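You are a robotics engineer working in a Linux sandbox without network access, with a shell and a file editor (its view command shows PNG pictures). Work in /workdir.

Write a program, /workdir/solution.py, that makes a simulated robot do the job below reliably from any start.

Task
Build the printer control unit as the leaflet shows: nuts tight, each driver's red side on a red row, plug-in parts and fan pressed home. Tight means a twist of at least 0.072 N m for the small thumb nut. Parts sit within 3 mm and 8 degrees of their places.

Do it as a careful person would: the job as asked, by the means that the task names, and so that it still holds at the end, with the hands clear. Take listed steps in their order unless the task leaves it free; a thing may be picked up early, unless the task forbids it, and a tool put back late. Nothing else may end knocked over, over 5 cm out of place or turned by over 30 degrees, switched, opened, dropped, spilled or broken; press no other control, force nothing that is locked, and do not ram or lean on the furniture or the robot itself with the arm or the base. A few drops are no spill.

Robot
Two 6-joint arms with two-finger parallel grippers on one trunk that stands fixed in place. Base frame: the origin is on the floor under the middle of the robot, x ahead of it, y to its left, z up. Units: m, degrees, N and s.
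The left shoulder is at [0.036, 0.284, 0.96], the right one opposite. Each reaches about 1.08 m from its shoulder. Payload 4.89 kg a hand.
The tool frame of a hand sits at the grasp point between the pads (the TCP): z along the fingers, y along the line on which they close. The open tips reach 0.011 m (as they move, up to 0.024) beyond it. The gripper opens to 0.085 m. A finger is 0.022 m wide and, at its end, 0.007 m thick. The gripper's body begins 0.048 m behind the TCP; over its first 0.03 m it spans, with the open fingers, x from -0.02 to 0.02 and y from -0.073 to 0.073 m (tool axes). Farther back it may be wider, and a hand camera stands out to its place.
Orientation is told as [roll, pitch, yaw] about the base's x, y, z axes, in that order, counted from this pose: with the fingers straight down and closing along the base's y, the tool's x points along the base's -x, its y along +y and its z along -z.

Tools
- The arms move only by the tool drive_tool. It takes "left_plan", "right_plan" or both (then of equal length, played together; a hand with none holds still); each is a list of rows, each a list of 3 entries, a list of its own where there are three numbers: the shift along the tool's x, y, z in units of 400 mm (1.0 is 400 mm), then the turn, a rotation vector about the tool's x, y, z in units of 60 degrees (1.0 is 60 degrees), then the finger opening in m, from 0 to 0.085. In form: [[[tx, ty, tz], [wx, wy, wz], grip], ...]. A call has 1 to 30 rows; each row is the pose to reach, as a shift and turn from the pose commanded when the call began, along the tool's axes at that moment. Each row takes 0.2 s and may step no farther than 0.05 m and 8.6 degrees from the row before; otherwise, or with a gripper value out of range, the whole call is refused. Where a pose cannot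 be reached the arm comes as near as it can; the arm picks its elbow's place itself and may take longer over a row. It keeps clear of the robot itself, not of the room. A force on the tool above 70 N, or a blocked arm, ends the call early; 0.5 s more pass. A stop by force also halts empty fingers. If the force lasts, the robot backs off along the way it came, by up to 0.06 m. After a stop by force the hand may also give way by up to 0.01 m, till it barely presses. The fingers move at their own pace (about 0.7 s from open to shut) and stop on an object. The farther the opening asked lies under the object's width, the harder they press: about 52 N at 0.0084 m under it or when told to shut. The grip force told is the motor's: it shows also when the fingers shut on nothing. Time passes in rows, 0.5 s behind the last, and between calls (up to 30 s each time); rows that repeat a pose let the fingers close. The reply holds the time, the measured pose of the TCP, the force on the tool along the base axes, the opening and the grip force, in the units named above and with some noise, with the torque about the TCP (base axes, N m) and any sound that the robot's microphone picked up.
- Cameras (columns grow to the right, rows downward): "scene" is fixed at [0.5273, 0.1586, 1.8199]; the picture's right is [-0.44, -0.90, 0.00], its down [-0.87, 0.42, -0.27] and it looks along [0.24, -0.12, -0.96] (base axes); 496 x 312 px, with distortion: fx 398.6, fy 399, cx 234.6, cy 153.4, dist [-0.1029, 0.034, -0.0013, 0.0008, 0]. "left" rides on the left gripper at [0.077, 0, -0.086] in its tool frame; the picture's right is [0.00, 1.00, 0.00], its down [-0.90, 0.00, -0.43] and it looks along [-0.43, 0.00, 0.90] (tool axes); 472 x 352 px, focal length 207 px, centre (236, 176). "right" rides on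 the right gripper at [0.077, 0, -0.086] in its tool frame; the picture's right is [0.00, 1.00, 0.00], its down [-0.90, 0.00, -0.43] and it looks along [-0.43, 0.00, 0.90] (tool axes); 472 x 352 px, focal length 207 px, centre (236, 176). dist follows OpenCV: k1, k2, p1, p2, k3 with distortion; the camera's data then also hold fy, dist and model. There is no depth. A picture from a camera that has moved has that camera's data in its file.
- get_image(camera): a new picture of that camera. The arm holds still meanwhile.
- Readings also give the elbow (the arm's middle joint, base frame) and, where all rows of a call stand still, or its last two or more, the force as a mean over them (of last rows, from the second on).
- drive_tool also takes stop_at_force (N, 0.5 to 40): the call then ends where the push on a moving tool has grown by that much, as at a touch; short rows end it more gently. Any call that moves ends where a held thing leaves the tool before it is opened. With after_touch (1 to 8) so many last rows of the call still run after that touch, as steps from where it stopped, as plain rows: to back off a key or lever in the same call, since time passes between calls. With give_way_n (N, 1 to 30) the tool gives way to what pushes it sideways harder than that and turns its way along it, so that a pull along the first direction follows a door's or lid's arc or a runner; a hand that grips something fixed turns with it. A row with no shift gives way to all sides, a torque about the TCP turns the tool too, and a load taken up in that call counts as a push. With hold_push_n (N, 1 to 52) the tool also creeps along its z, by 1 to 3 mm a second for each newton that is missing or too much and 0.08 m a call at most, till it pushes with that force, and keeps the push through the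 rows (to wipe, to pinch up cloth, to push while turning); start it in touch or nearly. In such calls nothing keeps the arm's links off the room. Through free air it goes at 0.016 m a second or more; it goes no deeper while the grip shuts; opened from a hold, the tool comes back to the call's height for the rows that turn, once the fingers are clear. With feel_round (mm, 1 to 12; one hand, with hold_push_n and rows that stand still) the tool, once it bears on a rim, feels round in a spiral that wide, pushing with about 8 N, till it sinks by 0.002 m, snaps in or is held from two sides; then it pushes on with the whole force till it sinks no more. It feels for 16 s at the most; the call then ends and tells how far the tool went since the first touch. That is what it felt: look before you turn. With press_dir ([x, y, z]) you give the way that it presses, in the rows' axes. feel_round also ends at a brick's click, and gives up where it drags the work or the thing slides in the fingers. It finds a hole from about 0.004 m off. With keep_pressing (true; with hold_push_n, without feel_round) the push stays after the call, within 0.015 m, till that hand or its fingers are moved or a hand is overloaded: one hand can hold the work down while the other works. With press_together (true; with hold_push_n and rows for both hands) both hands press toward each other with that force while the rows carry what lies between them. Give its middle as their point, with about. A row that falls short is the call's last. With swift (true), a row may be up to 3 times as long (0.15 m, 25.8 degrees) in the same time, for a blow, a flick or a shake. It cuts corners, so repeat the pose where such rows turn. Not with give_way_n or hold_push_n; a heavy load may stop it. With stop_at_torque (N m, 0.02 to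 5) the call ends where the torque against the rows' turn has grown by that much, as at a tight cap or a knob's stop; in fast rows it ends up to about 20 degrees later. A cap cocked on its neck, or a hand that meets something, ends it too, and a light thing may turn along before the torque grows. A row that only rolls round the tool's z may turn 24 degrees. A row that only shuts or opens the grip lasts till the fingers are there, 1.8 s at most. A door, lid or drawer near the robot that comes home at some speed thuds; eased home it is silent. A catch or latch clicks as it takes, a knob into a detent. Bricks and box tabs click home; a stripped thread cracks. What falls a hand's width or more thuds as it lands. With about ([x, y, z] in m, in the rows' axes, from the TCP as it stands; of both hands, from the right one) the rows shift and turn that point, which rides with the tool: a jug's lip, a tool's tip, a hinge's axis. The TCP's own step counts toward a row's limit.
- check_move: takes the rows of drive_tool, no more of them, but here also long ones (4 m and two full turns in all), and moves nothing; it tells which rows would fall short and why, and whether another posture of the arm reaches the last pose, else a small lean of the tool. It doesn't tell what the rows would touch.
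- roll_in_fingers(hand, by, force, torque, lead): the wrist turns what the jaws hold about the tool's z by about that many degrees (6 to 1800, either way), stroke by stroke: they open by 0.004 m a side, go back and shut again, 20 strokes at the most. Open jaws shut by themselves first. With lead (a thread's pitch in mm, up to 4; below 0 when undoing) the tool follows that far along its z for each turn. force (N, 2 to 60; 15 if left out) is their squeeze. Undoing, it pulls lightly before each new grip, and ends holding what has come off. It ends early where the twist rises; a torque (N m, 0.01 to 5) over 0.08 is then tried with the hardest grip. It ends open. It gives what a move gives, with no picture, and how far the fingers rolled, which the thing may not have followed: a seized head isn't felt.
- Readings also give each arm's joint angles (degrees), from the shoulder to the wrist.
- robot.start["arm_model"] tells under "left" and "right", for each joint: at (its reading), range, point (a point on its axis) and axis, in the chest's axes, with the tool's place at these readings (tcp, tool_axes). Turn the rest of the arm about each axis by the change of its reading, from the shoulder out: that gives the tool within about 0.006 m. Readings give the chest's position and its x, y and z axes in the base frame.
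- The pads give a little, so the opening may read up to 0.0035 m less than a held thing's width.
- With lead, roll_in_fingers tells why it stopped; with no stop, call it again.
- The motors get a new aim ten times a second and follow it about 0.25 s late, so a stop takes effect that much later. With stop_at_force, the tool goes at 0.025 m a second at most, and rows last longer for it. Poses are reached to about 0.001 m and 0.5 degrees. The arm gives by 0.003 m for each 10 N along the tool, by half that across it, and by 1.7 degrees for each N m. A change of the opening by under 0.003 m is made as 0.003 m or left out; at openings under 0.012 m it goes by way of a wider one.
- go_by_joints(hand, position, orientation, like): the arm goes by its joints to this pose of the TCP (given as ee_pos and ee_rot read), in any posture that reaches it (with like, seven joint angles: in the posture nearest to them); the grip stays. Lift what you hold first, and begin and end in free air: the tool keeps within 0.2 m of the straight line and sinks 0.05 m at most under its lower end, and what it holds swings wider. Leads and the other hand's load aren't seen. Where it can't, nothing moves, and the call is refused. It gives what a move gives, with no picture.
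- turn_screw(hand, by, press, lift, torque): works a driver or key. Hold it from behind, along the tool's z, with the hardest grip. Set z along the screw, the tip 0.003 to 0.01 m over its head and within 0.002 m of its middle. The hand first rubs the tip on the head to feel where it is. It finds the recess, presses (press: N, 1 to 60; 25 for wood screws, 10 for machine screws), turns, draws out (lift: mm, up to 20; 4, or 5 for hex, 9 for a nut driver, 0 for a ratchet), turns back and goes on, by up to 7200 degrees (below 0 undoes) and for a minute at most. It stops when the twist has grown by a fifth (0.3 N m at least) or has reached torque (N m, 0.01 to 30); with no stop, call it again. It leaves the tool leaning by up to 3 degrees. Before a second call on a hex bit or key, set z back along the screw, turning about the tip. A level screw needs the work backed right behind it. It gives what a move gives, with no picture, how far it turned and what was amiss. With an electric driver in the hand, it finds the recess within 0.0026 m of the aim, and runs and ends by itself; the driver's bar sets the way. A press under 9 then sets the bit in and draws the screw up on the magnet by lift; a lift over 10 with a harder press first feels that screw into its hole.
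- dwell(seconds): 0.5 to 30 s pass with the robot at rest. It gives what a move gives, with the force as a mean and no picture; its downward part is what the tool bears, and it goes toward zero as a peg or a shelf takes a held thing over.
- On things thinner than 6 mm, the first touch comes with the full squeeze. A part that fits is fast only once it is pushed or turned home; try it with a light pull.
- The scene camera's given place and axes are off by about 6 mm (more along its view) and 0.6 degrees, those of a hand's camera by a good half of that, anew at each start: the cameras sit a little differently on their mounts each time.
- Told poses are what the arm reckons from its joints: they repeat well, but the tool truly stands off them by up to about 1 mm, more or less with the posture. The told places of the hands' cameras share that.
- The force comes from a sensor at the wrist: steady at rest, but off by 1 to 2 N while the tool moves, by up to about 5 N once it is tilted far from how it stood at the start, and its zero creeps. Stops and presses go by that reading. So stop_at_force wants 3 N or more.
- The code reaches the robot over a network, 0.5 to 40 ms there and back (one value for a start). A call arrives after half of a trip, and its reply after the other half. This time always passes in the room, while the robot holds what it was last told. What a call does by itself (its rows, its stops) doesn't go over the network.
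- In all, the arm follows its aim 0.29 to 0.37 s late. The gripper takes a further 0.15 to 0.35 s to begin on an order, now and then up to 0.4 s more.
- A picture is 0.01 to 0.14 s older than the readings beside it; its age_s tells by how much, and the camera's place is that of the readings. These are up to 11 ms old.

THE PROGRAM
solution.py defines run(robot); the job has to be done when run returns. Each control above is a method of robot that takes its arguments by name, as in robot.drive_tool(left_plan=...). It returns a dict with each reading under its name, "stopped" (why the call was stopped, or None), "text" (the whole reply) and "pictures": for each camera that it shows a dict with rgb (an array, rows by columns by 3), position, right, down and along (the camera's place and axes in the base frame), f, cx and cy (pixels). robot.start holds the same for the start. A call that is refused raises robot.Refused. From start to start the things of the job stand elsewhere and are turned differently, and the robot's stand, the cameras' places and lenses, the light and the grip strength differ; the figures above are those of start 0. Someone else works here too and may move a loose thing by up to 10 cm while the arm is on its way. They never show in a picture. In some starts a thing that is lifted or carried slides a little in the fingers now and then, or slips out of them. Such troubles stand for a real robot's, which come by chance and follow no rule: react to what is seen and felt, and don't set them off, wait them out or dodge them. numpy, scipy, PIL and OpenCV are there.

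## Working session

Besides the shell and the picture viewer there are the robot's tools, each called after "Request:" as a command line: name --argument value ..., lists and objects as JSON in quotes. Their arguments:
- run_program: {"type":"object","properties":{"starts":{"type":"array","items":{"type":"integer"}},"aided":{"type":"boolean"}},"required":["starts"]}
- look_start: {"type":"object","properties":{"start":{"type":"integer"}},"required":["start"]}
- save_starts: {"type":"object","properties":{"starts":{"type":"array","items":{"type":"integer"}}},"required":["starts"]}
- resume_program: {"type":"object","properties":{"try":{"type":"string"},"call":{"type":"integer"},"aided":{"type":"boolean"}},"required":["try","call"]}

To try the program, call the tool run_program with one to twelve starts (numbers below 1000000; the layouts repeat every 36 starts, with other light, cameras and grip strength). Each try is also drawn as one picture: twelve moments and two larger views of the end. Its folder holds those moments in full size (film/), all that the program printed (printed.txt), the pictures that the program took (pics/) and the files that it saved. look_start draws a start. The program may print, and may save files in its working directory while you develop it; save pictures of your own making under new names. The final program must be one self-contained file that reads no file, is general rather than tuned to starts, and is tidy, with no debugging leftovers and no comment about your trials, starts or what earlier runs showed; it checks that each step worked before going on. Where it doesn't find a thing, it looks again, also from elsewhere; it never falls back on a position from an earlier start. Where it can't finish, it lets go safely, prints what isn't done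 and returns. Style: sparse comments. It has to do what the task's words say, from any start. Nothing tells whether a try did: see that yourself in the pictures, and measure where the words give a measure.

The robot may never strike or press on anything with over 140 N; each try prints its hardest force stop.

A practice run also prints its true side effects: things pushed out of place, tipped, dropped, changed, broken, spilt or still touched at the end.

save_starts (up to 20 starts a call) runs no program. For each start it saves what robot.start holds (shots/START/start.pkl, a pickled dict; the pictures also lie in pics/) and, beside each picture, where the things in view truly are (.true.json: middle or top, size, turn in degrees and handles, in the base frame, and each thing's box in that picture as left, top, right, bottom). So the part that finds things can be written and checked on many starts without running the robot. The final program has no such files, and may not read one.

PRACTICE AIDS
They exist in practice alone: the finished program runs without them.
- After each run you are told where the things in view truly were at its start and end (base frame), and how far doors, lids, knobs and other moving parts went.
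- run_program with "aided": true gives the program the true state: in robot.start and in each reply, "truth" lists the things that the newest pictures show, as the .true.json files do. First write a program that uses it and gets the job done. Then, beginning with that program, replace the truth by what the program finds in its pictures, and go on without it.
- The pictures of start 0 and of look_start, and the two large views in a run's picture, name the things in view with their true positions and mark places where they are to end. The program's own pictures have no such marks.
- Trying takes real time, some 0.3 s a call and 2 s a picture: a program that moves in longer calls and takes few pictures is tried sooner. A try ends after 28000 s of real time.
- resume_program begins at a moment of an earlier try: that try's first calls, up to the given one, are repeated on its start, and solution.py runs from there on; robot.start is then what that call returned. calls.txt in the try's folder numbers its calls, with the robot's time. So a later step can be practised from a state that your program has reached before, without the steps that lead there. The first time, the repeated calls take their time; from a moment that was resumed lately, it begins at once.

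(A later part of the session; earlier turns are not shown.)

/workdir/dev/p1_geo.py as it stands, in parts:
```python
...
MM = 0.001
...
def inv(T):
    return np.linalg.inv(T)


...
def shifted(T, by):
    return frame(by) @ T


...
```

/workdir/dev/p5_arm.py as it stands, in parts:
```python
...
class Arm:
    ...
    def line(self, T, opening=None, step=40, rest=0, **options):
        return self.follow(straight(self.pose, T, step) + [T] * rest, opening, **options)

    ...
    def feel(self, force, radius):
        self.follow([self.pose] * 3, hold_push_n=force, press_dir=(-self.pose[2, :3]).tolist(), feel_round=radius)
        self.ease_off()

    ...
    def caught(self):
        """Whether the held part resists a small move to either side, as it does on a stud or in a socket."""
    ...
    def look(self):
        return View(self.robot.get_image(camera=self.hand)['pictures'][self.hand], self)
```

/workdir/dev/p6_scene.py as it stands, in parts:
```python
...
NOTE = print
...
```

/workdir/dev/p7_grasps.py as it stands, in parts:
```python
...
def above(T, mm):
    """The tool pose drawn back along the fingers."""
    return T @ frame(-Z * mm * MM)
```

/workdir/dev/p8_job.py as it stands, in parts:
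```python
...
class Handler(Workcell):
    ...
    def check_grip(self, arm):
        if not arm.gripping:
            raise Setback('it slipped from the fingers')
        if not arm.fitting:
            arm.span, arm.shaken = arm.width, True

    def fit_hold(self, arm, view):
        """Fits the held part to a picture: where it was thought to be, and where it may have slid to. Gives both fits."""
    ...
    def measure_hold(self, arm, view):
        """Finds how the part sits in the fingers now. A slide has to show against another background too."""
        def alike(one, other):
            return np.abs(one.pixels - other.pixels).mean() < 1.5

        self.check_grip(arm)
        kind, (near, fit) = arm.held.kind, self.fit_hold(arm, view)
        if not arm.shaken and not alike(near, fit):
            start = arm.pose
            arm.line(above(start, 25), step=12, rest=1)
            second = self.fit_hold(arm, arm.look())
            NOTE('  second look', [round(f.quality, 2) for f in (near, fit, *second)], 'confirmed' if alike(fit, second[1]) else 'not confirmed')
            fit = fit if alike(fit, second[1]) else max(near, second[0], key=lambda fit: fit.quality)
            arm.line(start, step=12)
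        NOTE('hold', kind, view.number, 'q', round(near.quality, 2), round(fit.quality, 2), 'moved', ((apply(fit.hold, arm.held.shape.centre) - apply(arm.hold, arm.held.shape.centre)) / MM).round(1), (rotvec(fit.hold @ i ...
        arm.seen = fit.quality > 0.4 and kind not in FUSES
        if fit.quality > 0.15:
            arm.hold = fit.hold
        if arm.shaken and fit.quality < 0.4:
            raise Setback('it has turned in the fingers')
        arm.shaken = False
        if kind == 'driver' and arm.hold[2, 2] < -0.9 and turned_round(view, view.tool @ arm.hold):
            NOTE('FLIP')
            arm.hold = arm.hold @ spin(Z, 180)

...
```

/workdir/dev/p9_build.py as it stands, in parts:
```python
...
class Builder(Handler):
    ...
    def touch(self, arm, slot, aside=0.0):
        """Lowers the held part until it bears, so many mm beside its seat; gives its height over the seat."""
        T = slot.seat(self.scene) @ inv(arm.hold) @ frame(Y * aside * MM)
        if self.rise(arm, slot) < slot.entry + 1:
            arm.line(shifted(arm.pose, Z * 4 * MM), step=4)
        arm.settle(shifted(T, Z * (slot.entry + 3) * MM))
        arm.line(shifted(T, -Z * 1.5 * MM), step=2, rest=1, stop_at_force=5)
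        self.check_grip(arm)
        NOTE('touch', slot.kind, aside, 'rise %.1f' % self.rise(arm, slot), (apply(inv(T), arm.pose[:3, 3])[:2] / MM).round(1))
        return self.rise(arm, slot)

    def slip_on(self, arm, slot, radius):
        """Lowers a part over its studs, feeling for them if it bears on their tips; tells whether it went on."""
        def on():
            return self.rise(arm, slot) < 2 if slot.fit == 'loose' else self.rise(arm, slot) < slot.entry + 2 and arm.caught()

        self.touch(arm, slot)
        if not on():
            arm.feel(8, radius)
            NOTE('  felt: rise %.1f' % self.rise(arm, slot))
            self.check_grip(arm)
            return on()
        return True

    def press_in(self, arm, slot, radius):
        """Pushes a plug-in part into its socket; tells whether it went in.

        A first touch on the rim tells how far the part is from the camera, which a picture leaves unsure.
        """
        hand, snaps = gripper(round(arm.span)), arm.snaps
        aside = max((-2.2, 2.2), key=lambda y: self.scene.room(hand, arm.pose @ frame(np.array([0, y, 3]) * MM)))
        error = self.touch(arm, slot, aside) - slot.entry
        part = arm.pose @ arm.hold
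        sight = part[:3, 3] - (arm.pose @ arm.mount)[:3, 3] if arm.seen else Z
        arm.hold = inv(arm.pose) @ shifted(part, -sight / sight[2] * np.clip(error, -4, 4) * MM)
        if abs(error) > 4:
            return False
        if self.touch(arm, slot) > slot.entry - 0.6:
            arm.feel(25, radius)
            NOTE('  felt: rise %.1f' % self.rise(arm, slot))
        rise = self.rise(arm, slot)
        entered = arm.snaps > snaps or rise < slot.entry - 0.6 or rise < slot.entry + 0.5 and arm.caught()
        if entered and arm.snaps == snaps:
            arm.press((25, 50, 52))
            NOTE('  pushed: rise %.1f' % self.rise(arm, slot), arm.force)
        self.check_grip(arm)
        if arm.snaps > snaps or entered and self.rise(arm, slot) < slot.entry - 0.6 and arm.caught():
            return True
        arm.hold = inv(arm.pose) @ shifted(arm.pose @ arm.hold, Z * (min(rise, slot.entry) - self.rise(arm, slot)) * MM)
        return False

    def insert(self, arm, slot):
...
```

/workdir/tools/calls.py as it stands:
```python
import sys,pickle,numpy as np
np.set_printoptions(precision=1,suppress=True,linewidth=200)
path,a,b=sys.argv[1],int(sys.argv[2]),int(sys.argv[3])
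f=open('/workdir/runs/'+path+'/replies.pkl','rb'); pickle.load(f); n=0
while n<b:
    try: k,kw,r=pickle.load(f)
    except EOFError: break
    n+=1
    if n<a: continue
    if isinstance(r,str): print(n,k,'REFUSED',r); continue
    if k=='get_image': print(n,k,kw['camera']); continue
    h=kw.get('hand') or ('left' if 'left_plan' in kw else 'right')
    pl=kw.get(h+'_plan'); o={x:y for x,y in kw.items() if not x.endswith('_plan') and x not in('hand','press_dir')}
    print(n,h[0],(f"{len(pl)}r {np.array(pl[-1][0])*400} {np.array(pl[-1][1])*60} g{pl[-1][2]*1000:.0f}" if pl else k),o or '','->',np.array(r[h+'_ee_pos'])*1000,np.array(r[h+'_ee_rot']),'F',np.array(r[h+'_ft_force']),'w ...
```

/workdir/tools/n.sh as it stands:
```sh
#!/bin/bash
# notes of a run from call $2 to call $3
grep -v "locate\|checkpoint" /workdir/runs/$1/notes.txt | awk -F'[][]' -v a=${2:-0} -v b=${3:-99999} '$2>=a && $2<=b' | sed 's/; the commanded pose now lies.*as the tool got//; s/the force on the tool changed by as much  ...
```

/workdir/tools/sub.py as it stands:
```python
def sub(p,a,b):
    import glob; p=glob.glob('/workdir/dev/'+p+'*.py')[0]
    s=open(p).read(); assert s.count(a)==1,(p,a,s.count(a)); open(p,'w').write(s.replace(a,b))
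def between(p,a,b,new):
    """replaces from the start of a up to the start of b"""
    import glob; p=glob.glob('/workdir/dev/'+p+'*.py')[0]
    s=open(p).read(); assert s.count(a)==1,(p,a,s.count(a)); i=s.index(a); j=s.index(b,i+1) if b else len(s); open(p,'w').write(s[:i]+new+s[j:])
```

```bash
cd /workdir && tools/n.sh 026_start48 0 9999 120 | grep -B7 -A4 "press 52" | head -50; echo; tools/n.sh 027_start39 0 9999 120 | grep -B7 -A4 "press 52" | head -90
```

```text
[549] grip width 9.2 of 9.4
[552] hold driver 81 q 0.22 0.22 6 moved [-0.34 -0.   -0.13] [ 0. -0. -0.] w 9.2
[554] hold driver 82 q 0.28 0.28 6 moved [-1.39 -0.   -0.36] [ 0.  -0.3 -0. ] w 9.2
[556] touch driver -2.2 rise 9.8 [ 0.2 -0.3]
[561] touch driver 0.0 rise 2.6 [0.2 0.3]
[562]    press 25 [-8.4 -4.  25.4] 0 825.3
[563]    press 50 [-13.4  -4.4  49.2] 0 822.3
[564]    press 52 [-7.7 -3.4 50.8] 0 822.0
[566]   pushed: rise -0.2 [-1.1 -0.3  0.8]
[569]    caught [-2.9  2.6 -0.6] 3.4
[572] hold driver 83 q 0.17 0.17 37 moved [ 0.29 -0.    0.08] [ 0.   0.1 -0. ] w 9.2
[574] hold driver 84 q 0.27 0.27 6 moved [-0.02  0.02 -0.04] [-0.  0.  0.] w 9.2
[576] hold driver 85 q 0.23 0.23 6 moved [ 0.07  0.01 -0.01] [-0.   0.1  0. ] w 9.2
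[580] touch driver -2.2 rise 6.7 [ 0.1 -0.5]
[583] touch driver 0.0 rise 1.8 [-0.7  0. ]
[584]    press 25 [-7.7 -3.3 25.2] 0 822.9
[585]    press 50 [-12.2  -4.4  49.1] 0 822.6
[586]    press 52 [-10.5  -2.2  52. ] 0 822.3
[588]   pushed: rise 1.5 [-3.4 -1.3  1.9]
[591]    caught [-2.9  3.  -1. ] 2.3
[596] probe driver 5.3
[597]    press 25 [-6.2 -3.6 25.7] 0 833.0
[598]    press 50 [-11.   -4.2  50.6] 0 832.9
[599]    press 52 [-4.7 -1.5 51.4] 0 832.9
[600]    press 62 [-4.6 -1.6 58.1] 0 832.8
[602] pressed 5.3 [-0.5 -0.5  2.3]
[603] SETBACK driver Setback('it is not home') fill 
[604] === slot 12 driver

[438] handover touched False [-0.1 -0.  -0.3] width 9.2 of 9.4 [ 0.9  1.1 -0.4] [-1.5 -0.5  2.4]
[444] hold driver 65 q 0.5 0.5 moved [-0.4  0.  -0.1] [-0.  -0.1  0. ] w 9.2
[446] hold driver 66 q 0.5 0.5 moved [ 0.   0.  -0.1] [-0.   0.1  0. ] w 9.2
[450] touch driver -2.2 rise 5.8 [ 0.2 -0.3]
[453] touch driver 0.0 rise 5.4 [-1.  0.]
[454]    press 25 [-7.1 -3.4 24. ] 0 826.5
[455]    press 50 [-14.8  -4.4  49.2] 0 822.2
[456]    press 52 [-11.4  -3.7  51.6] 0 821.8
[458]   pushed: rise 0.9 [-6.9 -1.7  3.2]
[461]    caught [-3.6  0.7 -1.6] 3.3
[464] hold driver 67 q 0.36 0.36 moved [ 0.8 -0.   0.2] [ 0.  -0.1 -0. ] w 9.2
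[466] hold driver 68 q 0.27 0.27 moved [0.3 0.  0.1] [-0.  0. -0.] w 9.2
[468] hold driver 69 q 0.29 0.29 moved [-0.1  0.  -0. ] [ 0.  0. -0.] w 9.2
[470] touch driver -2.2 rise 8.8 [-0.  -0.6]
[474] touch driver 0.0 rise 3.2 [0.2 0.3]
[475]    press 25 [-10.7  -4.9  25. ] 0 823.0
[476]    press 50 [-12.8  -4.1  49.1] 0 822.9
[477]    press 52 [-8.3 -3.6 50.6] 0 822.7
[479]   pushed: rise 3.5 [-3.6 -1.7  2.9]
[482]    caught [-3.1  0.3 -0.2] 3.1
[485] hold driver 70 q 0.43 0.58 moved [-2.2 -0.  -0.4] [ 0.  -9.4 -0. ] w 9.2
[487] hold driver 71 q 0.63 0.88 moved [-0.3 -0.  -0.2] [ 0. -7. -0.] w 9.2
--
[784] hold relay 111 q 0.57 0.57 moved [ 0.1  0.  -0.1] [-0.   0.4  0. ] w 14.9
[786] touch relay 2.2 rise 9.7 [-2.  -0.2]
[789] touch relay 0.0 rise 7.9 [-0.8 -0. ]
[790]    |  ['the right tool went since the first touch: [-0.0012, -0.0029, -0.0012]']
[791]   felt: rise 5.6
[792]    press 25 [-4.4 -4.7 23.9] 0 828.3
[793]    press 50 [-7.8 -2.8 49.2] 0 825.6
[794]    press 52 [-5.2 -1.9 51.4] 0 824.8
[796]   pushed: rise 1.4 [ 0.1 -2.8 -0.4]
[799]    caught [-5.2  1.5  0. ] -0.3
[804] probe relay 5.4
[805]    press 25 [-3.5  3.6 24.1] 0 836.4
--
[870] handover touched False [ 0.1  0.  -0.8] width 40.0 of 40.0 [ 0.4  2.  -1.7] [-0.9 -1.9  2.7]
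[875] hold fan 122 q 0.64 0.64 moved [-1.4 -0.  -0.2] [ 0.1 -2.4  0.1] w 40.0
[877] hold fan 123 q 0.61 0.61 moved [-0.  -0.   0.1] [ 0.1 -0.2  0.1] w 40.0
[881] touch fan -2.2 rise 8.4 [1.  0.2]
[884] touch fan 0.0 rise 5.4 [ 0.2 -0.1]
[885]    press 25 [-6.1 -2.8 26.1] 0 845.2
[886]    press 50 [-6.7  4.8 48.3] 0 842.9
[887]    press 52 [-2.1  6.6 53.6] 0 842.7
[889]   pushed: rise 3.0 [-1.   0.7  2.8]
[892]    caught [-0.4  4.8  1.6] 2.7
[895] hold fan 124 q 0.74 0.74 moved [ 2.4  0.3 -0.4] [-0.4  6.2 -0.3] w 40.0
[897] hold fan 125 q 0.7 0.7 moved [-0.1 -0.1 -0.4] [ 0.2 -0.9  0.1] w 40.0
[899] hold fan 126 q 0.7 0.7 moved [-0.1 -0.   0. ] [ 0.  -0.2  0.1] w 40.0
[901] touch fan -2.2 rise 8.4 [-0.7 -0.6]
[904] touch fan 0.0 rise 6.3 [-0.7  0.5]
[905]    press 25 [-4.  -0.4 23.1] 0 844.6
[906]    press 50 [-6.2 -0.6 46.5] 0 844.1
[907]    press 52 [-3.6  0.1 49.9] 0 844.0
[909]   pushed: rise 6.0 [-0.6  0.7  3.1]
[912]    caught [-0.8  2.   0.5] 3.4
[915] hold fan 127 q 0.73 0.73 moved [ 0.9  0.1 -0.7] [-0.1  1.4 -0.3] w 40.0
[917] hold fan 128 q 0.7 0.7 moved [-0.  -0.1 -0.3] [ 0.2 -0.8  0.2] w 40.0
```

```bash
cd /workdir && for r in runs/02[367]_start* runs/02[012]_start*; do n=$(basename $r); tools/n.sh $n 0 9999 260 2>/dev/null | grep -B2 -A3 "felt: rise" | grep -v "^--" | awk -v n=$n '/touch (driver|red|blue|plug|relay|fan)/{t=$0;on=1} /touch (standoff|nut|board)/{on=0} on&&/\| /{m=$0} on&&/felt/{f=$0; getline a; getline b; print n, t, "||", m, "||", f, "||", a, "||", b}' ; done | sed 's/stopped in row 3: //; s/the [a-z]* tool went since the first touch: //; s/\[[0-9]*\] *//g; s/_start/_/; s/it sank and bears again, or is held from two sides/SANK/; s/touch //; s/felt: //; s/  */ /g; s/0\.00/./g' | cut -c1-215
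```

```text
023_23 red fuse 0.0 rise 7.8 [ 0.4 -0.4] || | SANK ['[-.14, .04, -.68]', 'heard: snap'] || rise 0.9 || probe red fuse 0.4 || press 25 [-2.2 -0.7 23. ] 0 822.7
023_23 blue fuse 0.0 rise 8.0 [-0.3 -0.3] || | SANK ['[-.13, .06, -.65]', 'heard: snap'] || rise 1.2 || probe blue fuse 0.7 || press 25 [-4. -2.3 24.4] 0 822.7
023_23 relay 0.0 rise 7.6 [-0.6 -1.3] || | SANK ['[.07, .12, -.69]', 'heard: snap'] || rise 0.5 || probe relay 0.3 || press 25 [-5.7 3.2 25.2] 0 832.1
023_30 relay 0.0 rise 7.9 [ 0.1 -0.3] || | SANK ['[-.07, -.08, -.63]', 'heard: snap'] || rise 1.4 || probe relay 0.3 || press 25 [-3.4 -3.1 24.5] 0 832.0
023_4 blue fuse 0.0 rise 6.9 [-0.3 0.5] || | SANK ['[-.06, -.18, -.65]', 'heard: snap'] || rise 0.6 || probe blue fuse 0.2 || press 25 [-5.1 3. 24.2] 0 823.9
023_4 relay 0.0 rise 6.4 [ 0.2 -0.6] || | ['[.03, -.06, -.11]'] || rise 4.9 || press 25 [-5.9 -0.1 25.8] 0 825.3 || | ['heard: snap']
026_37 driver 0.0 rise 5.5 [-0.6 0.2] || | ['[0.0, -.02, -.06]'] || rise 4.6 || press 25 [-6.3 -0.2 24.5] 0 825.3 || | ['heard: snap']
026_37 red fuse 0.0 rise 6.1 [-0.3 0. ] || | ['[.01, .03, -.12]'] || rise 4.7 || | ['heard: snap'] || press 25 [-6.6 -1.5 25.1] 1 820.4
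026_37 blue fuse 0.0 rise 5.8 [-0.3 -0.3] || | SANK ['[-.04, .04, -.59]', 'heard: snap'] || rise -0.2 || probe blue fuse 0.1 || press 25 [-6. -4. 25.2] 0 823.6
026_37 plug 0.0 rise 7.1 [ 0.1 -0.4] || | SANK ['[.03, -.04, -.38]'] || rise 3.2 || press 25 [-6.2 -3.3 24.4] 0 824.5 || | ['heard: snap']
026_48 driver 0.0 rise 5.7 [0.2 0. ] || | ['[.04, -.01, -.06]'] || rise 4.9 || press 25 [-7.1 0.6 24.4] 0 825.4 || | ['heard: snap']
026_48 relay 0.0 rise 8.3 [0.7 0.6] || | SANK ['[-.04, .06, -.69]', 'heard: snap'] || rise 1.5 || probe relay 0.6 || press 25 [-6.5 4.4 24.7] 0 832.2
026_54 driver 0.0 rise 5.6 [-0.3 -0.1] || | ['[-.02, -.03, -.03]'] || rise 4.5 || | ['heard: snap'] || press 25 [-2.7 1.2 20.5] 1 817.9
026_54 driver 0.0 rise 5.8 [-0.3 0.2] || | ['[.02, -.03, -.06]'] || rise 4.6 || press 25 [-8.7 7.4 25.5] 0 825.5 || | ['heard: snap']
026_54 red fuse 0.0 rise 6.6 [-0.3 0.2] || | ['[-.06, .04, -.23]'] || rise 4.2 || | ['heard: snap'] || press 25 [-1.5 -5.7 24.5] 1 820.6
027_38 driver 0.0 rise 6.6 [-0.1 -0.6] || | SANK ['[-.14, 0.0, -.6]', 'heard: snap'] || rise 0.5 || probe driver -0.2 || press 25 [-6.6 -3.3 24.7] 0 827.3
027_38 plug 0.0 rise 6.6 [ 0. -0.8] || | SANK ['[-.25, .15, -.58]', 'heard: snap'] || rise 0.5 || probe plug 0.2 || press 25 [-5.6 3.6 24.9] 0 826.4
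027_39 driver 0.0 rise 5.6 [-0.2 0.5] || | ['[-.02, -.03, -.04]'] || rise 4.7 || press 25 [-6.1 0.7 25.3] 0 825.6 || | ['heard: snap']
027_39 relay 0.0 rise 7.9 [-0.8 -0. ] || | ['[-.12, -.29, -.12]'] || rise 5.6 || press 25 [-4.4 -4.7 23.9] 0 828.3 || press 50 [-7.8 -2.8 49.2] 0 825.6
027_39 fan 0.0 rise 6.6 [-0.1 0.7] || | SANK ['[.04, .03, -.54]'] || rise 1.0 || press 25 [-5.7 -2.9 23.6] 0 839.0 || | ['heard: snap']
027_41 red fuse 0.0 rise 6.5 [-0. 0.1] || | ['[0.0, .02, -.06]'] || rise 5.8 || caught [0.9 5.3 3.6] 2.1 || hold red fuse 89 q 0.52 0.52 moved [-0.2 -0. -0. ] [ 0. -0.1 -0. ] w 5.1
027_41 plug 0.0 rise 8.4 [-0.5 0.8] || | SANK ['[.07, -.08, -.56]', 'heard: snap'] || rise 1.2 || probe plug 0.9 || press 25 [-6.7 2.5 24.2] 0 825.5
027_41 relay 0.0 rise 7.0 [-1.8 -0.2] || | ['[-.11, -.17, -.31]'] || rise 3.9 || press 25 [ 0.8 -2.7 25.4] 0 828.1 || | ['heard: snap']
027_79 driver 0.0 rise 5.9 [-0.4 0.1] || | SANK ['[-.13, -.04, -.6]', 'heard: snap'] || rise -0.1 || probe driver 0.1 || press 25 [-6. -4.3 24.6] 0 828.4
027_79 driver 0.0 rise 5.5 [-1.1 0.1] || | ['[-.13, -.02, -.18]'] || rise 3.5 || press 25 [-6.4 -2.9 24.4] 0 824.2 || | ['heard: snap']
027_79 relay 0.0 rise 6.9 [ 0.8 -0.3] || | SANK ['[-.24, -.07, -.14]'] || rise 5.6 || press 25 [-6.1 -4.1 25.1] 0 826.1 || | ['heard: snap']
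020_18 driver 0.0 rise 6.2 [0.4 0.4] || | SANK ['[-.01, -.19, -.61]', 'heard: snap'] || rise 0.0 || probe driver 0.3 || pressed 0.3 [0.2 0.5 1.3]
020_18 driver 0.0 rise 5.6 [-0.3 -0.3] || | ['[.03, -.02, -.08]'] || rise 4.5 || | ['heard: snap'] || pushed: rise -5.6 [-1.3 4.5 3.8]
020_18 driver 0.0 rise 5.5 [-0.1 -0.7] || | ['[.01, .02, -.14]'] || rise 4.4 || | ['heard: snap'] || pushed: rise -3.6 [-2.2 -2.1 1.7]
022_18 driver 0.0 rise 5.7 [-0.1 -0.9] || | SANK ['[0.0, 0.0, -.51]', 'heard: snap'] || rise 0.4 || probe driver -0.1 || press 25 [-5.8 -2.8 24.7] 0 827.5
022_23 driver 0.0 rise 5.8 [-0.4 0.5] || | SANK ['[-.1, -.01, -.6]', 'heard: snap'] || rise -0.1 || probe driver 0.3 || press 25 [-7.1 -2.3 25.3] 0 826.9
022_23 driver 0.0 rise 5.5 [-0.2 -0.4] || | SANK ['[-.21, -.2, -.26]'] || rise 2.7 || | ['heard: snap'] || press 25 [-3.6 0.5 24.5] 1 821.4
022_23 relay 0.0 rise 7.0 [1.2 0.4] || | ['[.17, -.09, 0.0]'] || rise 7.1 || caught [-0.9 2.5 0.6] || hold relay 131 q 0.41 0.41 6 moved [-0.82 0.01 -0.25] [-0. -0.1 0. ]
022_23 relay 0.0 rise 7.0 [ 1.1 -0.2] || | SANK ['[-.01, .39, 0.0]'] || rise 7.3 || caught [-1.1 4.1 2.1] || probe relay 7.5
022_23 relay 0.0 rise 7.1 [-0.1 0. ] || | ['[.14, -.25, -.01]'] || rise 6.7 || caught [-0. 2.8 0.4] || hold relay 185 q 0.56 0.56 6 moved [ 0.44 -0.03 0.51] [-0. -2.7 0. ]
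022_23 relay 0.0 rise 6.9 [0.5 0.3] || | ['[-.58, .64, 0.0]'] || rise 6.7 || caught [-0.5 0.5 -0.7] || hold relay 187 q 0.61 0.79 6 moved [ 0.78 -0.03 0.05] [ 0. -3.8 -0. ]
022_23 relay 0.0 rise 7.8 [2.7 0.7] || | ['[-.56, -.32, -.11]'] || rise 6.9 || caught [-1.4 2.6 0. ] || SETBACK relay Setback('it does not go in') insert
022_23 relay 0.0 rise 7.2 [ 0.1 -0.4] || | ['[-.12, .01, -.39]'] || rise 3.1 || press 25 [-6.2 1.5 24.8] 0 827.4 || | ['heard: snap']
022_30 driver 0.0 rise 5.5 [-0.5 -0.3] || | SANK ['[-.13, -.03, -.6]', 'heard: snap'] || rise -0.1 || probe driver 0.3 || press 25 [-7.3 -2.4 24.7] 0 827.8
022_30 relay 0.0 rise 7.5 [-0. 0.1] || | SANK ['[-.06, .03, -.59]', 'heard: snap'] || rise 1.5 || probe relay 1.9 || press 25 [-4.4 -5.5 24.3] 0 832.3
022_4 driver 0.0 rise 5.8 [-0.2 -0.3] || | ['[.03, .01, -.06]'] || rise 4.4 || press 25 [-10.1 -3.4 23.9] 0 824.2 || | ['heard: snap']
022_4 driver 0.0 rise 6.7 [-0.1 0.1] || | SANK ['[-.04, -.11, -.66]', 'heard: snap'] || rise 0.3 || probe driver -0.1 || press 25 [-4.6 3.7 24.7] 0 827.8
022_4 driver 0.0 rise 6.6 [-0.4 0.3] || | SANK ['[-.13, -.08, -.57]', 'heard: snap'] || rise 0.9 || probe driver -0.5 || press 25 [-7.4 -1.9 24.6] 0 827.3
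022_4 relay 0.0 rise 6.7 [-0.8 -0.4] || | ['[-.04, -.01, -.09]'] || rise 5.6 || press 25 [-5.1 0.7 24.1] 0 827.8 || | ['heard: snap']
022_4 fan 0.0 rise 7.5 [ 0.5 -0. ] || | ['[.07, 0.0, .01]'] || rise 3.8 || press 25 [-6.6 0.7 23.1] 0 839.3 || | ['heard: snap']
```

```bash
cd /workdir && python3 - <<'EOF'
exec(open('tools/sub.py').read())
sub('p9','''        if self.touch(arm, slot) > slot.entry - 0.6:
            arm.feel(25, radius)
            NOTE('  felt: rise %.1f' % self.rise(arm, slot))
        rise = self.rise(arm, slot)
        entered = arm.snaps > snaps or rise < slot.entry - 0.6 or rise < slot.entry + 0.5 and arm.caught()
''','''        self.touch(arm, slot)
        arm.feel(25, radius)
        rise = self.rise(arm, slot)
        NOTE('  felt: rise %.1f' % rise)
        entered = arm.snaps > snaps or rise < slot.entry - 0.8 or rise < slot.entry + 0.5 and arm.caught()
''')
sub('p9','''        if arm.snaps > snaps or entered and self.rise(arm, slot) < slot.entry - 0.6 and arm.caught():
            return True
        arm.hold = inv(arm.pose) @ shifted(arm.pose @ arm.hold, Z * (min(rise, slot.entry) - self.rise(arm, slot)) * MM)
        return False
''','''        if arm.snaps > snaps or entered and self.rise(arm, slot) < slot.entry - 0.8 and arm.caught():
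            return True
        slid = np.clip(min(rise, slot.entry) - self.rise(arm, slot), -3, 3)
        arm.hold, arm.shaken = inv(arm.pose) @ shifted(arm.pose @ arm.hold, Z * slid * MM), arm.shaken or entered
        return False
''')
between('p8','''        def alike(one, other):''','''        NOTE('hold', kind''','''        self.check_grip(arm)
        kind, (near, fit) = arm.held.kind, self.fit_hold(arm, view)
        if fit is not near and not arm.shaken:
            start = arm.pose
            arm.line(above(start, 25), step=12, rest=1)
            unmoved, best = self.fit_hold(arm, arm.look())
            NOTE('  second look', [round(f.quality, 2) for f in (near, fit, unmoved, best)], np.abs(best.pixels - fit.pixels).mean().round(1))
            if best is unmoved or np.abs(best.pixels - fit.pixels).mean() > 1.5:
                fit = max(near, unmoved, key=lambda fit: fit.quality)
            arm.line(start, step=12)
''')
EOF
tools/n.sh 027_start39 205 275 170; python3 tools/calls.py 027_start39 228 245; tools/n.sh 026_start48 0 9999 170 | grep -B6 -A6 "70 N" | head -40
```

```text
[205]    | roll_in_fingers the twist at the wrist rose to the torque asked for 
[205] rolled 753.0 the twist at the wrist rose to the torque asked for [-0.3  0.4  0. ] z 812.9
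[208] probe nut -0.2
[212]    | roll_in_fingers the twist at the wrist rose to the torque asked for 
[212] rolled 0.0 the twist at the wrist rose to the torque asked for [-0.2 -0.1  0. ] z 810.6
[212] === slot 7 nut
[217] descent nut set lowest False touched False early -0.4 [-0.1  0.   0.2]
[218] grip width 16.1 of 15.6
[221] hold nut 40 q 0.61 0.61 moved [0.4 0.1 0.2] [-0.  0. -0.] w 16.1
[223] hold nut 41 q 0.56 0.56 moved [-0.1  0.   0. ] [-0.  0.  0.] w 16.1
[226] touch nut 0.0 rise 3.2 [ 1.  -0.1]
[229]    caught [-2.4  2.6 -0.4] 0.3
[232] rolled 360.0 None [-0.4  0.1  0. ] z 813.9
[234] rolled 1050.0 None [-0.8  0.4  0. ] z 811.8
[236]    | roll_in_fingers the force on the tool passed its limit at 70 N (the readings are from after the stop) 
[236] rolled 486.0 the force on the tool passed its limit at 70 N (the readings are from after the stop); the commanded pose is now the measured one [0.6 0.1 0. ] z 817.7
[239] probe nut -0.6
[243] rolled 90.0 None [-0.8 -0.5  0. ] z 810.5
[245]    | roll_in_fingers the twist at the wrist rose to the torque asked for 
[245] rolled 114.0 the twist at the wrist rose to the torque asked for [-0.1  0.   0. ] z 813.3
[248] probe nut -0.9
[252]    | roll_in_fingers the twist at the wrist rose to the torque asked for 
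[252] rolled 0.0 the twist at the wrist rose to the torque asked for [0.5 0.3 0. ] z 810.4
[252] === slot 8 nut
[257] descent nut set lowest False touched False early -0.6 [0.2 0.1 0.3]
[258] grip width 16.1 of 15.6
[261] hold nut 43 q 0.39 0.39 moved [0.2 0.  0. ] [-0.  0. -0.] w 15.6
[263] hold nut 44 q 0.49 0.49 moved [0.4 0.  0.3] [-0.  0.  0.] w 15.6
[267] touch nut 0.0 rise 3.0 [-0.3 -0.1]
[270]    caught [-3.   2.1 -0.1] 0.3
[273] rolled 360.0 None [0.2 0.2 0. ] z 814.0
[275] rolled 1050.0 None [-0.4 -0.3  0. ] z 811.5
228 r 2r [ 0.  -2.8 -0. ] [-0. -0. -0.] g0  -> [ 762.8 -101.7  814.3] [ 0.4  0.  16.8] F [-2.8  1.9  0.9] w15.6 t 747.6  
229 r 2r [0.  1.4 0. ] [-0. -0.  0.] g0  -> [ 762.7 -101.7  814.3] [ 0.4 -0.1 16.8] F [ 0.3 -0.3  0.3] w15.6 t 748.7  
230 r 1r [0. 0. 0.] [ 0.  0. -0.] g22  -> [ 762.7 -101.6  814.3] [-0.1  0.  16.8] F [0.3 0.  0. ] w21.6 t 750.5  
231 r 1r [0. 0. 0.] [-0. -0.  0.] g22  -> [ 762.7 -101.6  814.3] [-0.1  0.  16.8] F [ 0.  -0.3  0.2] w21.6 t 751.4  
232 r roll_in_fingers {'by': 360, 'force': 15, 'torque': 0.13, 'lead': 0.7} -> [ 763.7 -101.2  813.9] [ 0.   0.1 16.7] F [-0.1  0.3  0.6] w24.4 t 780.3  
233 r 2r [-0.   0.1 -0.4] [-0.  -0.1  0. ] g24 {'stop_at_force': 6} -> [ 763.7 -101.2  813.9] [ 0.   0.1 16.7] F [-0.4  0.   0.5] w24.4 t 781.4  
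234 r roll_in_fingers {'by': 1050, 'force': 15, 'torque': 0.13, 'lead': 0.05} -> [ 762.9 -100.8  811.8] [   0.5   -0.1 -134.2] F [-0.4 -0.2  0.2] w24.4 t 845.6  
235 r 2r [ 0.1 -0.1 -2.5] [ 0.5  0.1 -0. ] g24 {'stop_at_force': 6} -> [ 762.9 -100.7  815.1] [   0.1    0.2 -134.2] F [-0.6 -0.3  0.2] w24.4 t 846.7  
236 r roll_in_fingers {'by': 1050, 'force': 15, 'torque': 0.13, 'lead': 0.05} -> [ 763.5 -100.7  817.7] [   0.5   -0.2 -127.1] F [-0.2 -0.1 -0.1] w0.0 t 884.5 the force on the tool pas 
237 r 2r [ -0.    0.1 -11.8] [ 0.  0. -0.] g0  -> [ 763.6 -100.7  830.3] [   0.5   -0.2 -126.9] F [-0.5 -0.3  0. ] w0.0 t 885.5  
238 r 5r [ 0.1 -0.2  0.8] [0.5 0.2 0.2] g0  -> [ 763.1 -100.7  829.2] [   0.2    0.2 -126.9] F [ 0.2 -0.5 -0.2] w0.0 t 887.1  
239 r 8r [ 0.3  0.2 18.2] [ 0.2 -0.2  0.2] g0 {'stop_at_force': 4} -> [ 763.3 -100.4  816.4] [  -0.2   -0.1 -127.5] F [-0.2 -0.3  1.4] w0.0 t 889.1 stopped in row 7 (right h 
240 r 2r [ -0.    0.2 -13.1] [-0.2  0.1 -0.4] g0  -> [ 763.  -100.6  829.4] [   0.1    0.2 -126.9] F [-0.2 -0.3 -0.2] w0.0 t 890.1  
241 r 4r [0.4 0.3 2.7] [ 0.1 -0.2  0. ] g24  -> [ 764.4 -100.2  826.8] [  -0.2   -0.1 -126.9] F [-0.1 -0.1  0.4] w24.0 t 891.6  
242 r 6r [-0.8 -0.4 16.6] [-0.2  0.1 -0. ] g24 {'stop_at_force': 6} -> [ 763.4 -100.1  810.6] [  -0.2   -0.1 -126.9] F [-0.3  0.2  0.6] w24.0 t 893.4  
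243 r roll_in_fingers {'by': 90, 'force': 15, 'torque': 0.13, 'lead': 0.7} -> [ 762.7 -101.2  810.5] [  0.4   0.2 -97.2] F [-0.2 -0.2  0. ] w24.4 t 914.2  
244 r 2r [ 0.2  0.  -3.2] [ 0.4 -0.2  0. ] g24 {'stop_at_force': 6} -> [ 762.8 -100.2  813.7] [ -0.1   0.1 -97.2] F [-0.4 -0.5  0.2] w24.4 t 915.3  
245 r roll_in_fingers {'by': 1050, 'force': 15, 'torque': 0.13, 'lead': 0.05} -> [ 762.6 -101.2  813.3] [-0.2  0.4 15.7] F [ 0.1 -0.5  0.2] w24.4 t 939.7 the twist at the wrist ro 
[515] grip width 20.4 of 20.5
[519] hold driver 73 q 0.16 0.56 42 moved [-4.61 -0.03 -3.86] [-0.1 -1.4  0.1] w 20.4
[523] taker q 0.58 support 49 [1.3 2.7 0.7] [-0.1  0.1 -0.1] short 0.0
[525] handover touched False [ 0.8 -0.2 -0.2] width 9.2 of 9.4 [-0.9  1.6  1.4] [-0.2 -1.5 -0.9]
[531] hold driver 75 q 0.39 0.39 6 moved [2.25 0.01 0.57] [-0.   0.6  0. ] w 9.2
[533] hold driver 76 q 0.53 0.53 6 moved [ 0.06 -0.07  0.07] [ 0.1 -0.1 -0.1] w 9.2
[534]    | stopped in row 2: the force on the tool passed its limit at 70 N (the readings are from after the stop) 
[535] SETBACK driver Setback('it slipped from the fingers') check_grip 
[537] lost driver
[543] === slot 12 driver
[548] descent driver set lowest False touched False early -0.6 [ 0.1 -0.3  0.3]
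[549] grip width 9.2 of 9.4
[552] hold driver 81 q 0.22 0.22 6 moved [-0.34 -0.   -0.13] [ 0. -0. -0.] w 9.2
```

```bash
cd /workdir && for f in runs/*/notes.txt; do grep -H "rolled" $f | grep -v "None\|twist at the wrist rose to the torque asked" | cut -c6-220; done | head -30; ls runs | tr '\n' ' '; ls dev; grep -l NUT_GRIP runs/*/solution.py 2>/dev/null | tr '\n' ' '
```

```text
014_start0/notes.txt:[46]    | roll_in_fingers  ['fingers rolled: 720.0', 'strokes: 6']
014_start0/notes.txt:[46]    rolled rise 3.8 F [-0.5 -0.3 -0.1] T [0.07, -0.07, -0.01] w 23.2 lateral [0.24 0.68] roll -3.3 t 393.8
014_start0/notes.txt:[48]    | roll_in_fingers  ['fingers rolled: 1050.0', 'strokes: 7']
014_start0/notes.txt:[48]    rolled rise 2.7 F [-0.3 -0.1  0.4] T [0.03, -0.02, -0.01] w 24.4 lateral [-0.06  0.88] roll 146.9 t 458.5
014_start0/notes.txt:[50]    rolled rise 2.4 F [-0.9  0.3  0.9] T [-0.02, -0.1, -0.01] w 24.4 lateral [-0.06  0.48] roll -3.0 t 503.6
014_start0/notes.txt:[82]    | roll_in_fingers  ['fingers rolled: 720.0', 'strokes: 6']
014_start0/notes.txt:[82]    rolled rise 2.3 F [-0.4  0.2  0.8] T [-0.02, -0.03, -0.01] w 24.4 lateral [ 0.44 -0.6 ] roll -2.9 t 598.0
014_start0/notes.txt:[84]    | roll_in_fingers  ['fingers rolled: 1050.0', 'strokes: 7']
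014_start0/notes.txt:[84]    rolled rise 1.8 F [-0.2 -0.4  1.1] T [0.06, -0.01, 0.0] w 24.4 lateral [ 0.34 -0.6 ] roll 147.8 t 664.2
014_start0/notes.txt:[86]    rolled rise 1.0 F [-0.3  0.3  0.9] T [-0.04, -0.02, -0.02] w 24.4 lateral [ 0.34 -0.3 ] roll -41.1 t 709.8
022_start4/notes.txt:[251] rolled 550.0 the force on the tool passed its limit at 81 N (the readings are from after the stop); the commanded pose is now the measured one [0.1 0.4 0. ]
026_start37/notes.txt:[197] rolled 767.0 the grip shut on nothing [0.7 0.9 0. ] z 815.9
026_start43/notes.txt:[146] rolled 676.0 the grip shut on nothing [0.  0.4 0. ] z 815.3
026_start43/notes.txt:[189] rolled 1.0 the grip shut on nothing [0.1 0.6 0. ] z 814.4
026_start43/notes.txt:[196] rolled 0.0 the jaws are shut, and hold nothing [ 0.4 -0.3  0. ] z 816.3
026_start43/notes.txt:[210] rolled 1.0 the grip shut on nothing [-0.9 -0.5  0. ] z 814.8
027_start39/notes.txt:[236] rolled 486.0 the force on the tool passed its limit at 70 N (the readings are from after the stop); the commanded pose is now the measured one [0.6 0.1 0. ] z 817.7
003_start14 004_start0 005_start0 006_start0 007_start0 008_start0 008_start1 008_start10 008_start11 008_start2 008_start3 008_start4 008_start5 008_start6 008_start7 008_start8 008_start9 009_start0 009_start2 009_start4 009_start5 010_start0 011_start0 011_start1 012_start0 012_start2 012_start3 012_start7 013_start0 013_start2 013_start3 013_start7 014_start0 015_start11 015_start2 015_start3 015_start7 016_start11 016_start2 016_start3 016_start7 017_start11 017_start2 017_start3 017_start7 018_start12 018_start13 018_start14 018_start15 018_start16 018_start17 018_start18 018_start19 018_start20 018_start21 018_start22 018_start23 019_start24 019_start25 019_start26 019_start27 019_start28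 019_start29 019_start30 019_start31 019_start32 019_start33 019_start34 019_start35 020_start1 020_start12 020_start18 020_start23 021_start1 021_start12 021_start18 021_start9 022_start18 022_start23 022_start30 022_start4 023_start18 023_start23 023_start30 023_start4 024_start18 025_start18 026_start37 026_start43 026_start48 026_start54 027_start38 027_start39 027_start41 027_start79 028_start38 029_start38 base0.py
base1.py
cp.py
debug.py
e1.py
e2.py
e3.py
e4.py
e5.py
fitparts.py
g1.py
g2.py
g3.py
g4.py
g5.py
g6.py
g7.py
g8.py
g9.py
p1_geo.py
p2_shape.py
p3_models.py
p4_vision.py
p5_arm.py
p6_scene.py
p7_grasps.py
p8_job.py
p9_build.py
runs/023_start18/solution.py runs/023_start23/solution.py runs/023_start30/solution.py runs/023_start4/solution.py runs/024_start18/solution.py runs/025_start18/solution.py runs/026_start37/solution.py runs/026_start43/solution.py runs/026_start48/solution.py runs/026_start54/solution.py runs/027_start38/solution.py runs/027_start39/solution.py runs/027_start41/solution.py runs/027_start79/solution.py 
```

```bash
cd /workdir && for r in runs/02[0-7]_start*; do [ -f $r/notes.txt ] && grep "rolled\|probe nut\|=== slot [5-9] " $r/notes.txt | sed 's/\[[0-9]*\] //; s/the twist at the wrist rose to the torque asked for/T/; s/None//; s/\[.*\] z /z/; s/rolled //; s/probe nut /p/; s/=== slot/\n/; s/\.0 / /; s/  */ /g' | tr '\n' ';' | sed "s/; *\([5-9]\) \(nut\|driver\)/\n  \1/g; s/^/$(basename $r)/" | grep -v "^  9" | cut -c1-200; done
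```

```text
020_start18
  5;360 ;1410 ;2161 T;p0.0;
  6;360 ;1400 ;
  7;360 ;1410 ;2151 T;p-1.0;
  8;360 ;1410 ;2150 T;p-0.2;
020_start23
  5;360 ;1410 ;2176 T;p-0.1;
  6;360 ;1410 ;2150 T;p-0.5;
  7;360 ;1410 ;
  8;360 ;1410 ;2151 T;p1.5;2151 T;p0.7;
022_start18
  5;360 [-0.2 -0.3 0. ];1050 [-0.1 -0.2 0. ];751 T [-0.7 0.7 0. ];p-0.6;
  6;360 [0.4 0. 0. ];1040 [-1.2 0.2 0. ];766 T [0. 0.6 0. ];p-0.6;
  7;360 [ 0. -0.3 0. ];1050 [0.3 0.2 0. ];740 T [-0.4 0.1 0. ];p-0.2;
  8;360 [0.7 0.3 0. ];1050 [-1. -0.9 0. ];741 T [0.4 0.5 0. ];p-0.3;
022_start23
  5;360 [0.4 0.3 0. ];1050 [-0.6 -0.5 0. ];740 T [0.3 0. 0. ];p-0.6;
  6;360 [-0.3 -0.5 0. ];1050 [-1.3 0.1 0. ];741 T [-0.2 0.1 0. ];p-0.2;
  7;360 [-0.1 0.3 0. ];1050 [-1. -0.9 0. ];741 T [0.7 0.8 0. ];p0.5;
  8;360 [-0.4 0.5 0. ];1050 [-0.8 -0.7 0. ];741 T [0.2 0.2 0. ];p0.4;
022_start30
  5;360 [-0.5 0.1 0. ];1050 [0.3 0.4 0. ];752 T [-0.2 0.1 0. ];p0.2;
  6;360 [0.8 0.2 0. ];1050 [-0.4 -0.1 0. ];752 T [-0.4 0. 0. ];p-0.2;
  7;360 [-0.2 0.5 0. ];1050 [-0.7 0.2 0. ];742 T [-0.6 -0.3 0. ];p-0.5;
  8;360 [-8.7 -4.8 0. ];1050 [3.9 1. 0. ];742 T [-0.6 0. 0. ];p-0.4;
022_start4
  5;360 [-0.1 0.1 0. ];1050 [-0.6 0. 0. ];752 T [0.2 0.3 0. ];p-0.1;
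  6;360 [ 0.1 -0.2 0. ];1050 [-0.4 -0.4 0. ];767 T [-0. 0.5 0. ];p-0.3;
  7;360 [-0.9 -0.1 0. ];1050 [ 0.6 -0.3 0. ];550 the force on the tool passed its limit at 81 N (the readings are from after the stop); the commanded pose is now the measured one [0.1 0.4 0. ];p-0.3;
  8;360 [0.2 0.3 0. ];1050 [-0.9 0.1 0. ];751 T [ 0.3 -0.3 0. ];p-0.7;
026_start37
  5;360 z814.3;1050 z812.0;752 T z812.6;p0.0;0 T z813.6;
  6;360 z813.6;1040 z812.2;767 the grip shut on nothing z815.9;p-0.2;0 T z813.3;p-0.4;0 T z813.5;
  7;360 z814.5;1050 z812.0;752 T z812.4;p-0.5;0 T z812.8;
  8;360 z813.7;1040 z810.6;767 T z811.8;p-0.3;0 T z812.3;
026_start43
  5;360 z811.7;1050 z811.3;676 the grip shut on nothing z815.3;p-0.5;61 T z811.3;p-0.6;0 T z812.2;
  6;360 z812.7;1050 z811.1;754 T z812.6;p-0.7;1 the grip shut on nothing z814.4;pinf;0 the jaws are shut, and hold nothing z816.3;p-0.6;1 T z811.8;p-0.7;1 the grip shut on nothing z814.8;p-0.9;1 T z81
  6;
  6;
  6;
  6;
  6;
  6;
  6;
  6;
026_start48
  5;360 z813.6;1050 z811.2;741 T z812.5;p-0.3;0 T z813.1;
  6;360 z813.0;1050 z811.6;741 T z812.7;p-0.6;0 T z812.8;
  7;360 z812.6;1050 z811.5;741 T z811.5;p0.0;0 T z812.5;
  8;360 z813.6;1050 z810.6;741 T z811.4;p0.1;0 T z813.0;
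026_start54
  5;360 z813.8;1050 z812.2;753 T z811.6;p-0.2;0 T z813.4;
  6;360 z813.1;1050 z812.4;753 T z813.2;p-0.4;1 T z812.7;
  7;360 z813.0;1050 z812.9;743 T z812.7;p-0.4;1 T z813.4;
  8;360 z813.5;1050 z812.4;743 T z812.0;p-0.2;1 T z813.2;
027_start38
  5;360 z813.7;1050 z813.9;744 T z812.7;p-0.4;1 T z809.5;
  6;360 z814.5;1040 z811.9;744 T z812.0;p-0.3;0 T z809.2;
  7;360 z813.8;1050 z812.2;744 T z810.4;p-0.6;1 T z809.3;
  8;360 z815.1;1050 z811.2;744 T z812.2;p-0.6;1 T z809.2;
027_start39
  5;360 z814.4;1050 z812.4;753 T z811.6;p0.2;1 T z809.8;
  6;360 z815.2;1050 z811.7;753 T z812.9;p-0.2;0 T z810.6;
  7;360 z813.9;1050 z811.8;486 the force on the tool passed its limit at 70 N (the readings are from after the stop); the commanded pose is now the measured one z817.7;p-0.6;90 z810.5;114 T z813.3;p-0
  8;360 z814.0;1050 z811.5;743 T z813.2;p-0.9;0 T z810.3;
027_start41
  5;360 z813.1;1050 z811.1;742 T z812.3;p-0.1;0 T z809.5;
  6;360 z812.1;1050 z810.9;742 T z813.1;p0.1;0 T z810.2;
  7;360 z813.0;1050 z810.7;742 T z812.3;p-0.1;1 T z809.6;
  8;360 z812.7;1050 z811.5;742 T z812.7;p-0.4;1 T z808.8;
027_start79
  5;360 z813.2;1050 z811.9;751 T z812.3;p-0.1;0 T z809.7;
  6;360 z814.4;1040 z811.2;766 T z811.1;p0.2;1 T z810.3;
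  7;360 z814.6;1050 z811.9;741 T z813.2;p0.2;0 T z810.0;
  8;360 z813.2;1050 z811.1;766 T z812.6;p-0.2;0 T z809.5;
```

```bash
cd /workdir && python3 tools/calls.py 022_start4 245 256; tools/n.sh 020_start23 0 9999 200 | grep -A16 "slot 7"; grep -n -A22 "def tighten" runs/022_start4/solution.py; tools/n.sh 020_start18 0 9999 200 | grep -A14 "slot 6"
```

```text
245 r 1r [-0.  0.  0.] [-0.  0. -0.] g22  -> [ 766.9 -166.7  814. ] [ 0.3  0.2 14.2] F [ 0.3  0.8 -0.3] w22.1 t 747.8  
246 r 1r [0. 0. 0.] [-0.  0. -0.] g22  -> [ 766.9 -166.6  814. ] [ 0.3  0.2 14.2] F [ 0.4  0.6 -0.1] w22.1 t 748.6  
247 r roll_in_fingers {'by': 360, 'force': 15, 'torque': 0.13, 'lead': 0.7} -> [ 766.4 -166.5  813.5] [ 0.   0.4 14.4] F [ 0.4 -0.5  0. ] w24.1 t 777.7  
248 r 2r [-0.  0.  1.] [-0.  -0.4 -0. ] g25 {'stop_at_force': 6} -> [ 766.5 -166.5  812.7] [-0.1 -0.1 14.4] F [0.1 0.1 0.1] w24.1 t 778.8  
249 r roll_in_fingers {'by': 1050, 'force': 15, 'torque': 0.13, 'lead': 0.1} -> [ 767.  -166.8  812. ] [  -0.4    0.  -135.2] F [ 0.2  0.  -0.3] w24.1 t 844.2  
250 r 2r [ 0.  -0.  -0.5] [-0.4 -0.  -0. ] g25 {'stop_at_force': 6} -> [ 767.  -166.8  812. ] [  -0.4    0.  -135.2] F [ 0.1 -0.2  0. ] w24.1 t 845.2  
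251 r roll_in_fingers {'by': 1050, 'force': 15, 'torque': 0.13, 'lead': 0.1} -> [ 767.1 -166.4  816.5] [ 0.5  0.3 35. ] F [ 0.6  0.2 -0.1] w0.0 t 892.7 the force on the tool pas 
252 r 2r [  0.1   0.1 -11.8] [ 0.  0. -0.] g0  -> [ 767.  -166.2  829.1] [ 0.5  0.3 35. ] F [-0.2 -0.2 -0.7] w0.0 t 893.7  
253 r 5r [-0.  -0.2  0.8] [ 0.5 -0.3 -0. ] g0  -> [ 766.8 -166.2  828.1] [ 0.2 -0.1 35. ] F [0.1 0.1 0.2] w0.0 t 895.4  
254 r 7r [-0.1 -0.4 15.3] [0.2 0.1 0. ] g0 {'stop_at_force': 4} -> [ 767.4 -167.   815.5] [-0.2  0.1 35. ] F [0.9 0.5 0.6] w0.0 t 897.3 stopped in row 7 (right h 
255 r 2r [ -0.1   0.6 -12.8] [-0.2 -0.1  0. ] g0  -> [ 767.1 -166.   828.7] [-0.2  0.1 35. ] F [-0.5  0.4  0.3] w0.0 t 898.4  
256 r 12r [169.  -42.5  33.9] [-0.5 -0.1  5.3] g85  -> [ 652.5 -298.   794.2] [ 0.8 -0.1 29.6] F [0.3 0.5 0.1] w85.1 t 901.8  
[265] === slot 7 nut
[270] descent nut set lowest False touched False early -0.4 [ 0.3 -0.5  0.4]
[271] grip width 16.0 of 15.6
[274] hold nut 64 q [0.47, 0.44, 0.27, 0.49, 0.52, 0.41] moved [0.16 0.04 0.1 ] [-0.  0. -0.]
[276] hold nut 65 q [0.45, 0.43, 0.46, 0.45, 0.46, 0.39] moved [0.02 0.04 0.03] [-0.  0.  0.]
[280] touch nut 0.0 rise 4.4 [ 0.1 -0.4]
[283] rolled 360.0 None
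[286] rolled 1410.0 None
[288] SETBACK nut Moved('the supply is not where it was') sight
[322] descent nut set lowest False touched False early -0.3 [0.8 0.7 0.6]
[323] grip width 15.7 of 15.6
[334] descent nut set lowest False touched False early -0.3 [0.5 0.3 0.5]
[335] grip width 15.7 of 15.6
[346] descent nut set lowest False touched False early -0.7 [0.4 0.7 0.6]
[347] grip width 15.7 of 15.6
[358] descent nut set lowest False touched False early -0.0 [-0.1 -0.2  1.1]
[359] grip width 15.7 of 15.6
2157:    def tighten(self, arm, slot):
2158-        """Turns a nut that sits on its stud down until it is tight; takes it off again if it binds on the way."""
2159-        for by, lead in ((360, 0.7), (1050, 0.1), (1050, 0.1), (1050, 0.1), (1050, 0.1)):
2160-            stopped = self.roll(arm, slot, by, lead)
2161-            if stopped and self.probe(arm, slot) < 2.2:
2162-                return True
2163-            if stopped:
2164-                arm.line(self.upright(arm, slot, 20, 16), 25, step=8, rest=3)
2165-            arm.line(self.upright(arm, slot, 8.5, 16), 25, step=4, rest=1, stop_at_force=6)
2166-        if stopped:
2167-            self.roll(arm, slot, -1800, -0.7)
2168-            arm.grip(0)
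2169-            arm.line(shifted(arm.pose, Z * 15 * MM), step=3, stop_at_force=6)
2170-            arm.held, arm.hold, arm.span = slot.thing, inv(self.upright(arm, slot, 5, 16)) @ slot.seat(self.scene), 15.6
2171-        return False
2172-
2173-    def fill(self, slot):
2174-        scene = self.scene
2175-        if slot.thing:
2176-            self.travel(slot.arm, self.upright(slot.arm, slot, slot.thing.shape.corners[:, 2].max() / MM + 15, 0), 25)
2177-            self.sight(slot.arm, slot)
2178-            if slot.fit == 'screw':
2179-                slot.arm.line(self.upright(slot.arm, slot, 8.5, 16), step=4, rest=1, stop_at_force=6)
[132] === slot 6 nut
[137] descent nut set lowest False touched False early -0.4 [-0.5  0.4  0.5]
[138] grip width 16.0 of 15.6
[141] hold nut 33 q [0.61, 0.59, 0.66, 0.66, 0.66, 0.51] moved [-0.11 -0.03  0.18] [-0.  0. -0.]
[143] hold nut 34 q [0.59, 0.59, 0.61, 0.61, 0.61, 0.47] moved [-0.15 -0.01  0.14] [-0.  0.  0.]
[147] touch nut 0.0 rise 3.8 [0.5 0.3]
[150] rolled 360.0 None
[153] rolled 1400.0 None
[155] SETBACK nut Moved('the supply is not where it was') sight
[189] descent nut move lowest True touched True early -1.8 [0.1 0.1 0.8]
[191] grip width 16.0 of 15.5
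[202] descent nut set lowest False touched False early 0.3 [-0.4  0.   0.4]
[203] grip width 16.0 of 15.6
[214] descent nut set lowest False touched False early -0.7 [0.1 0.1 0.5]
[215] grip width 16.0 of 15.6
```

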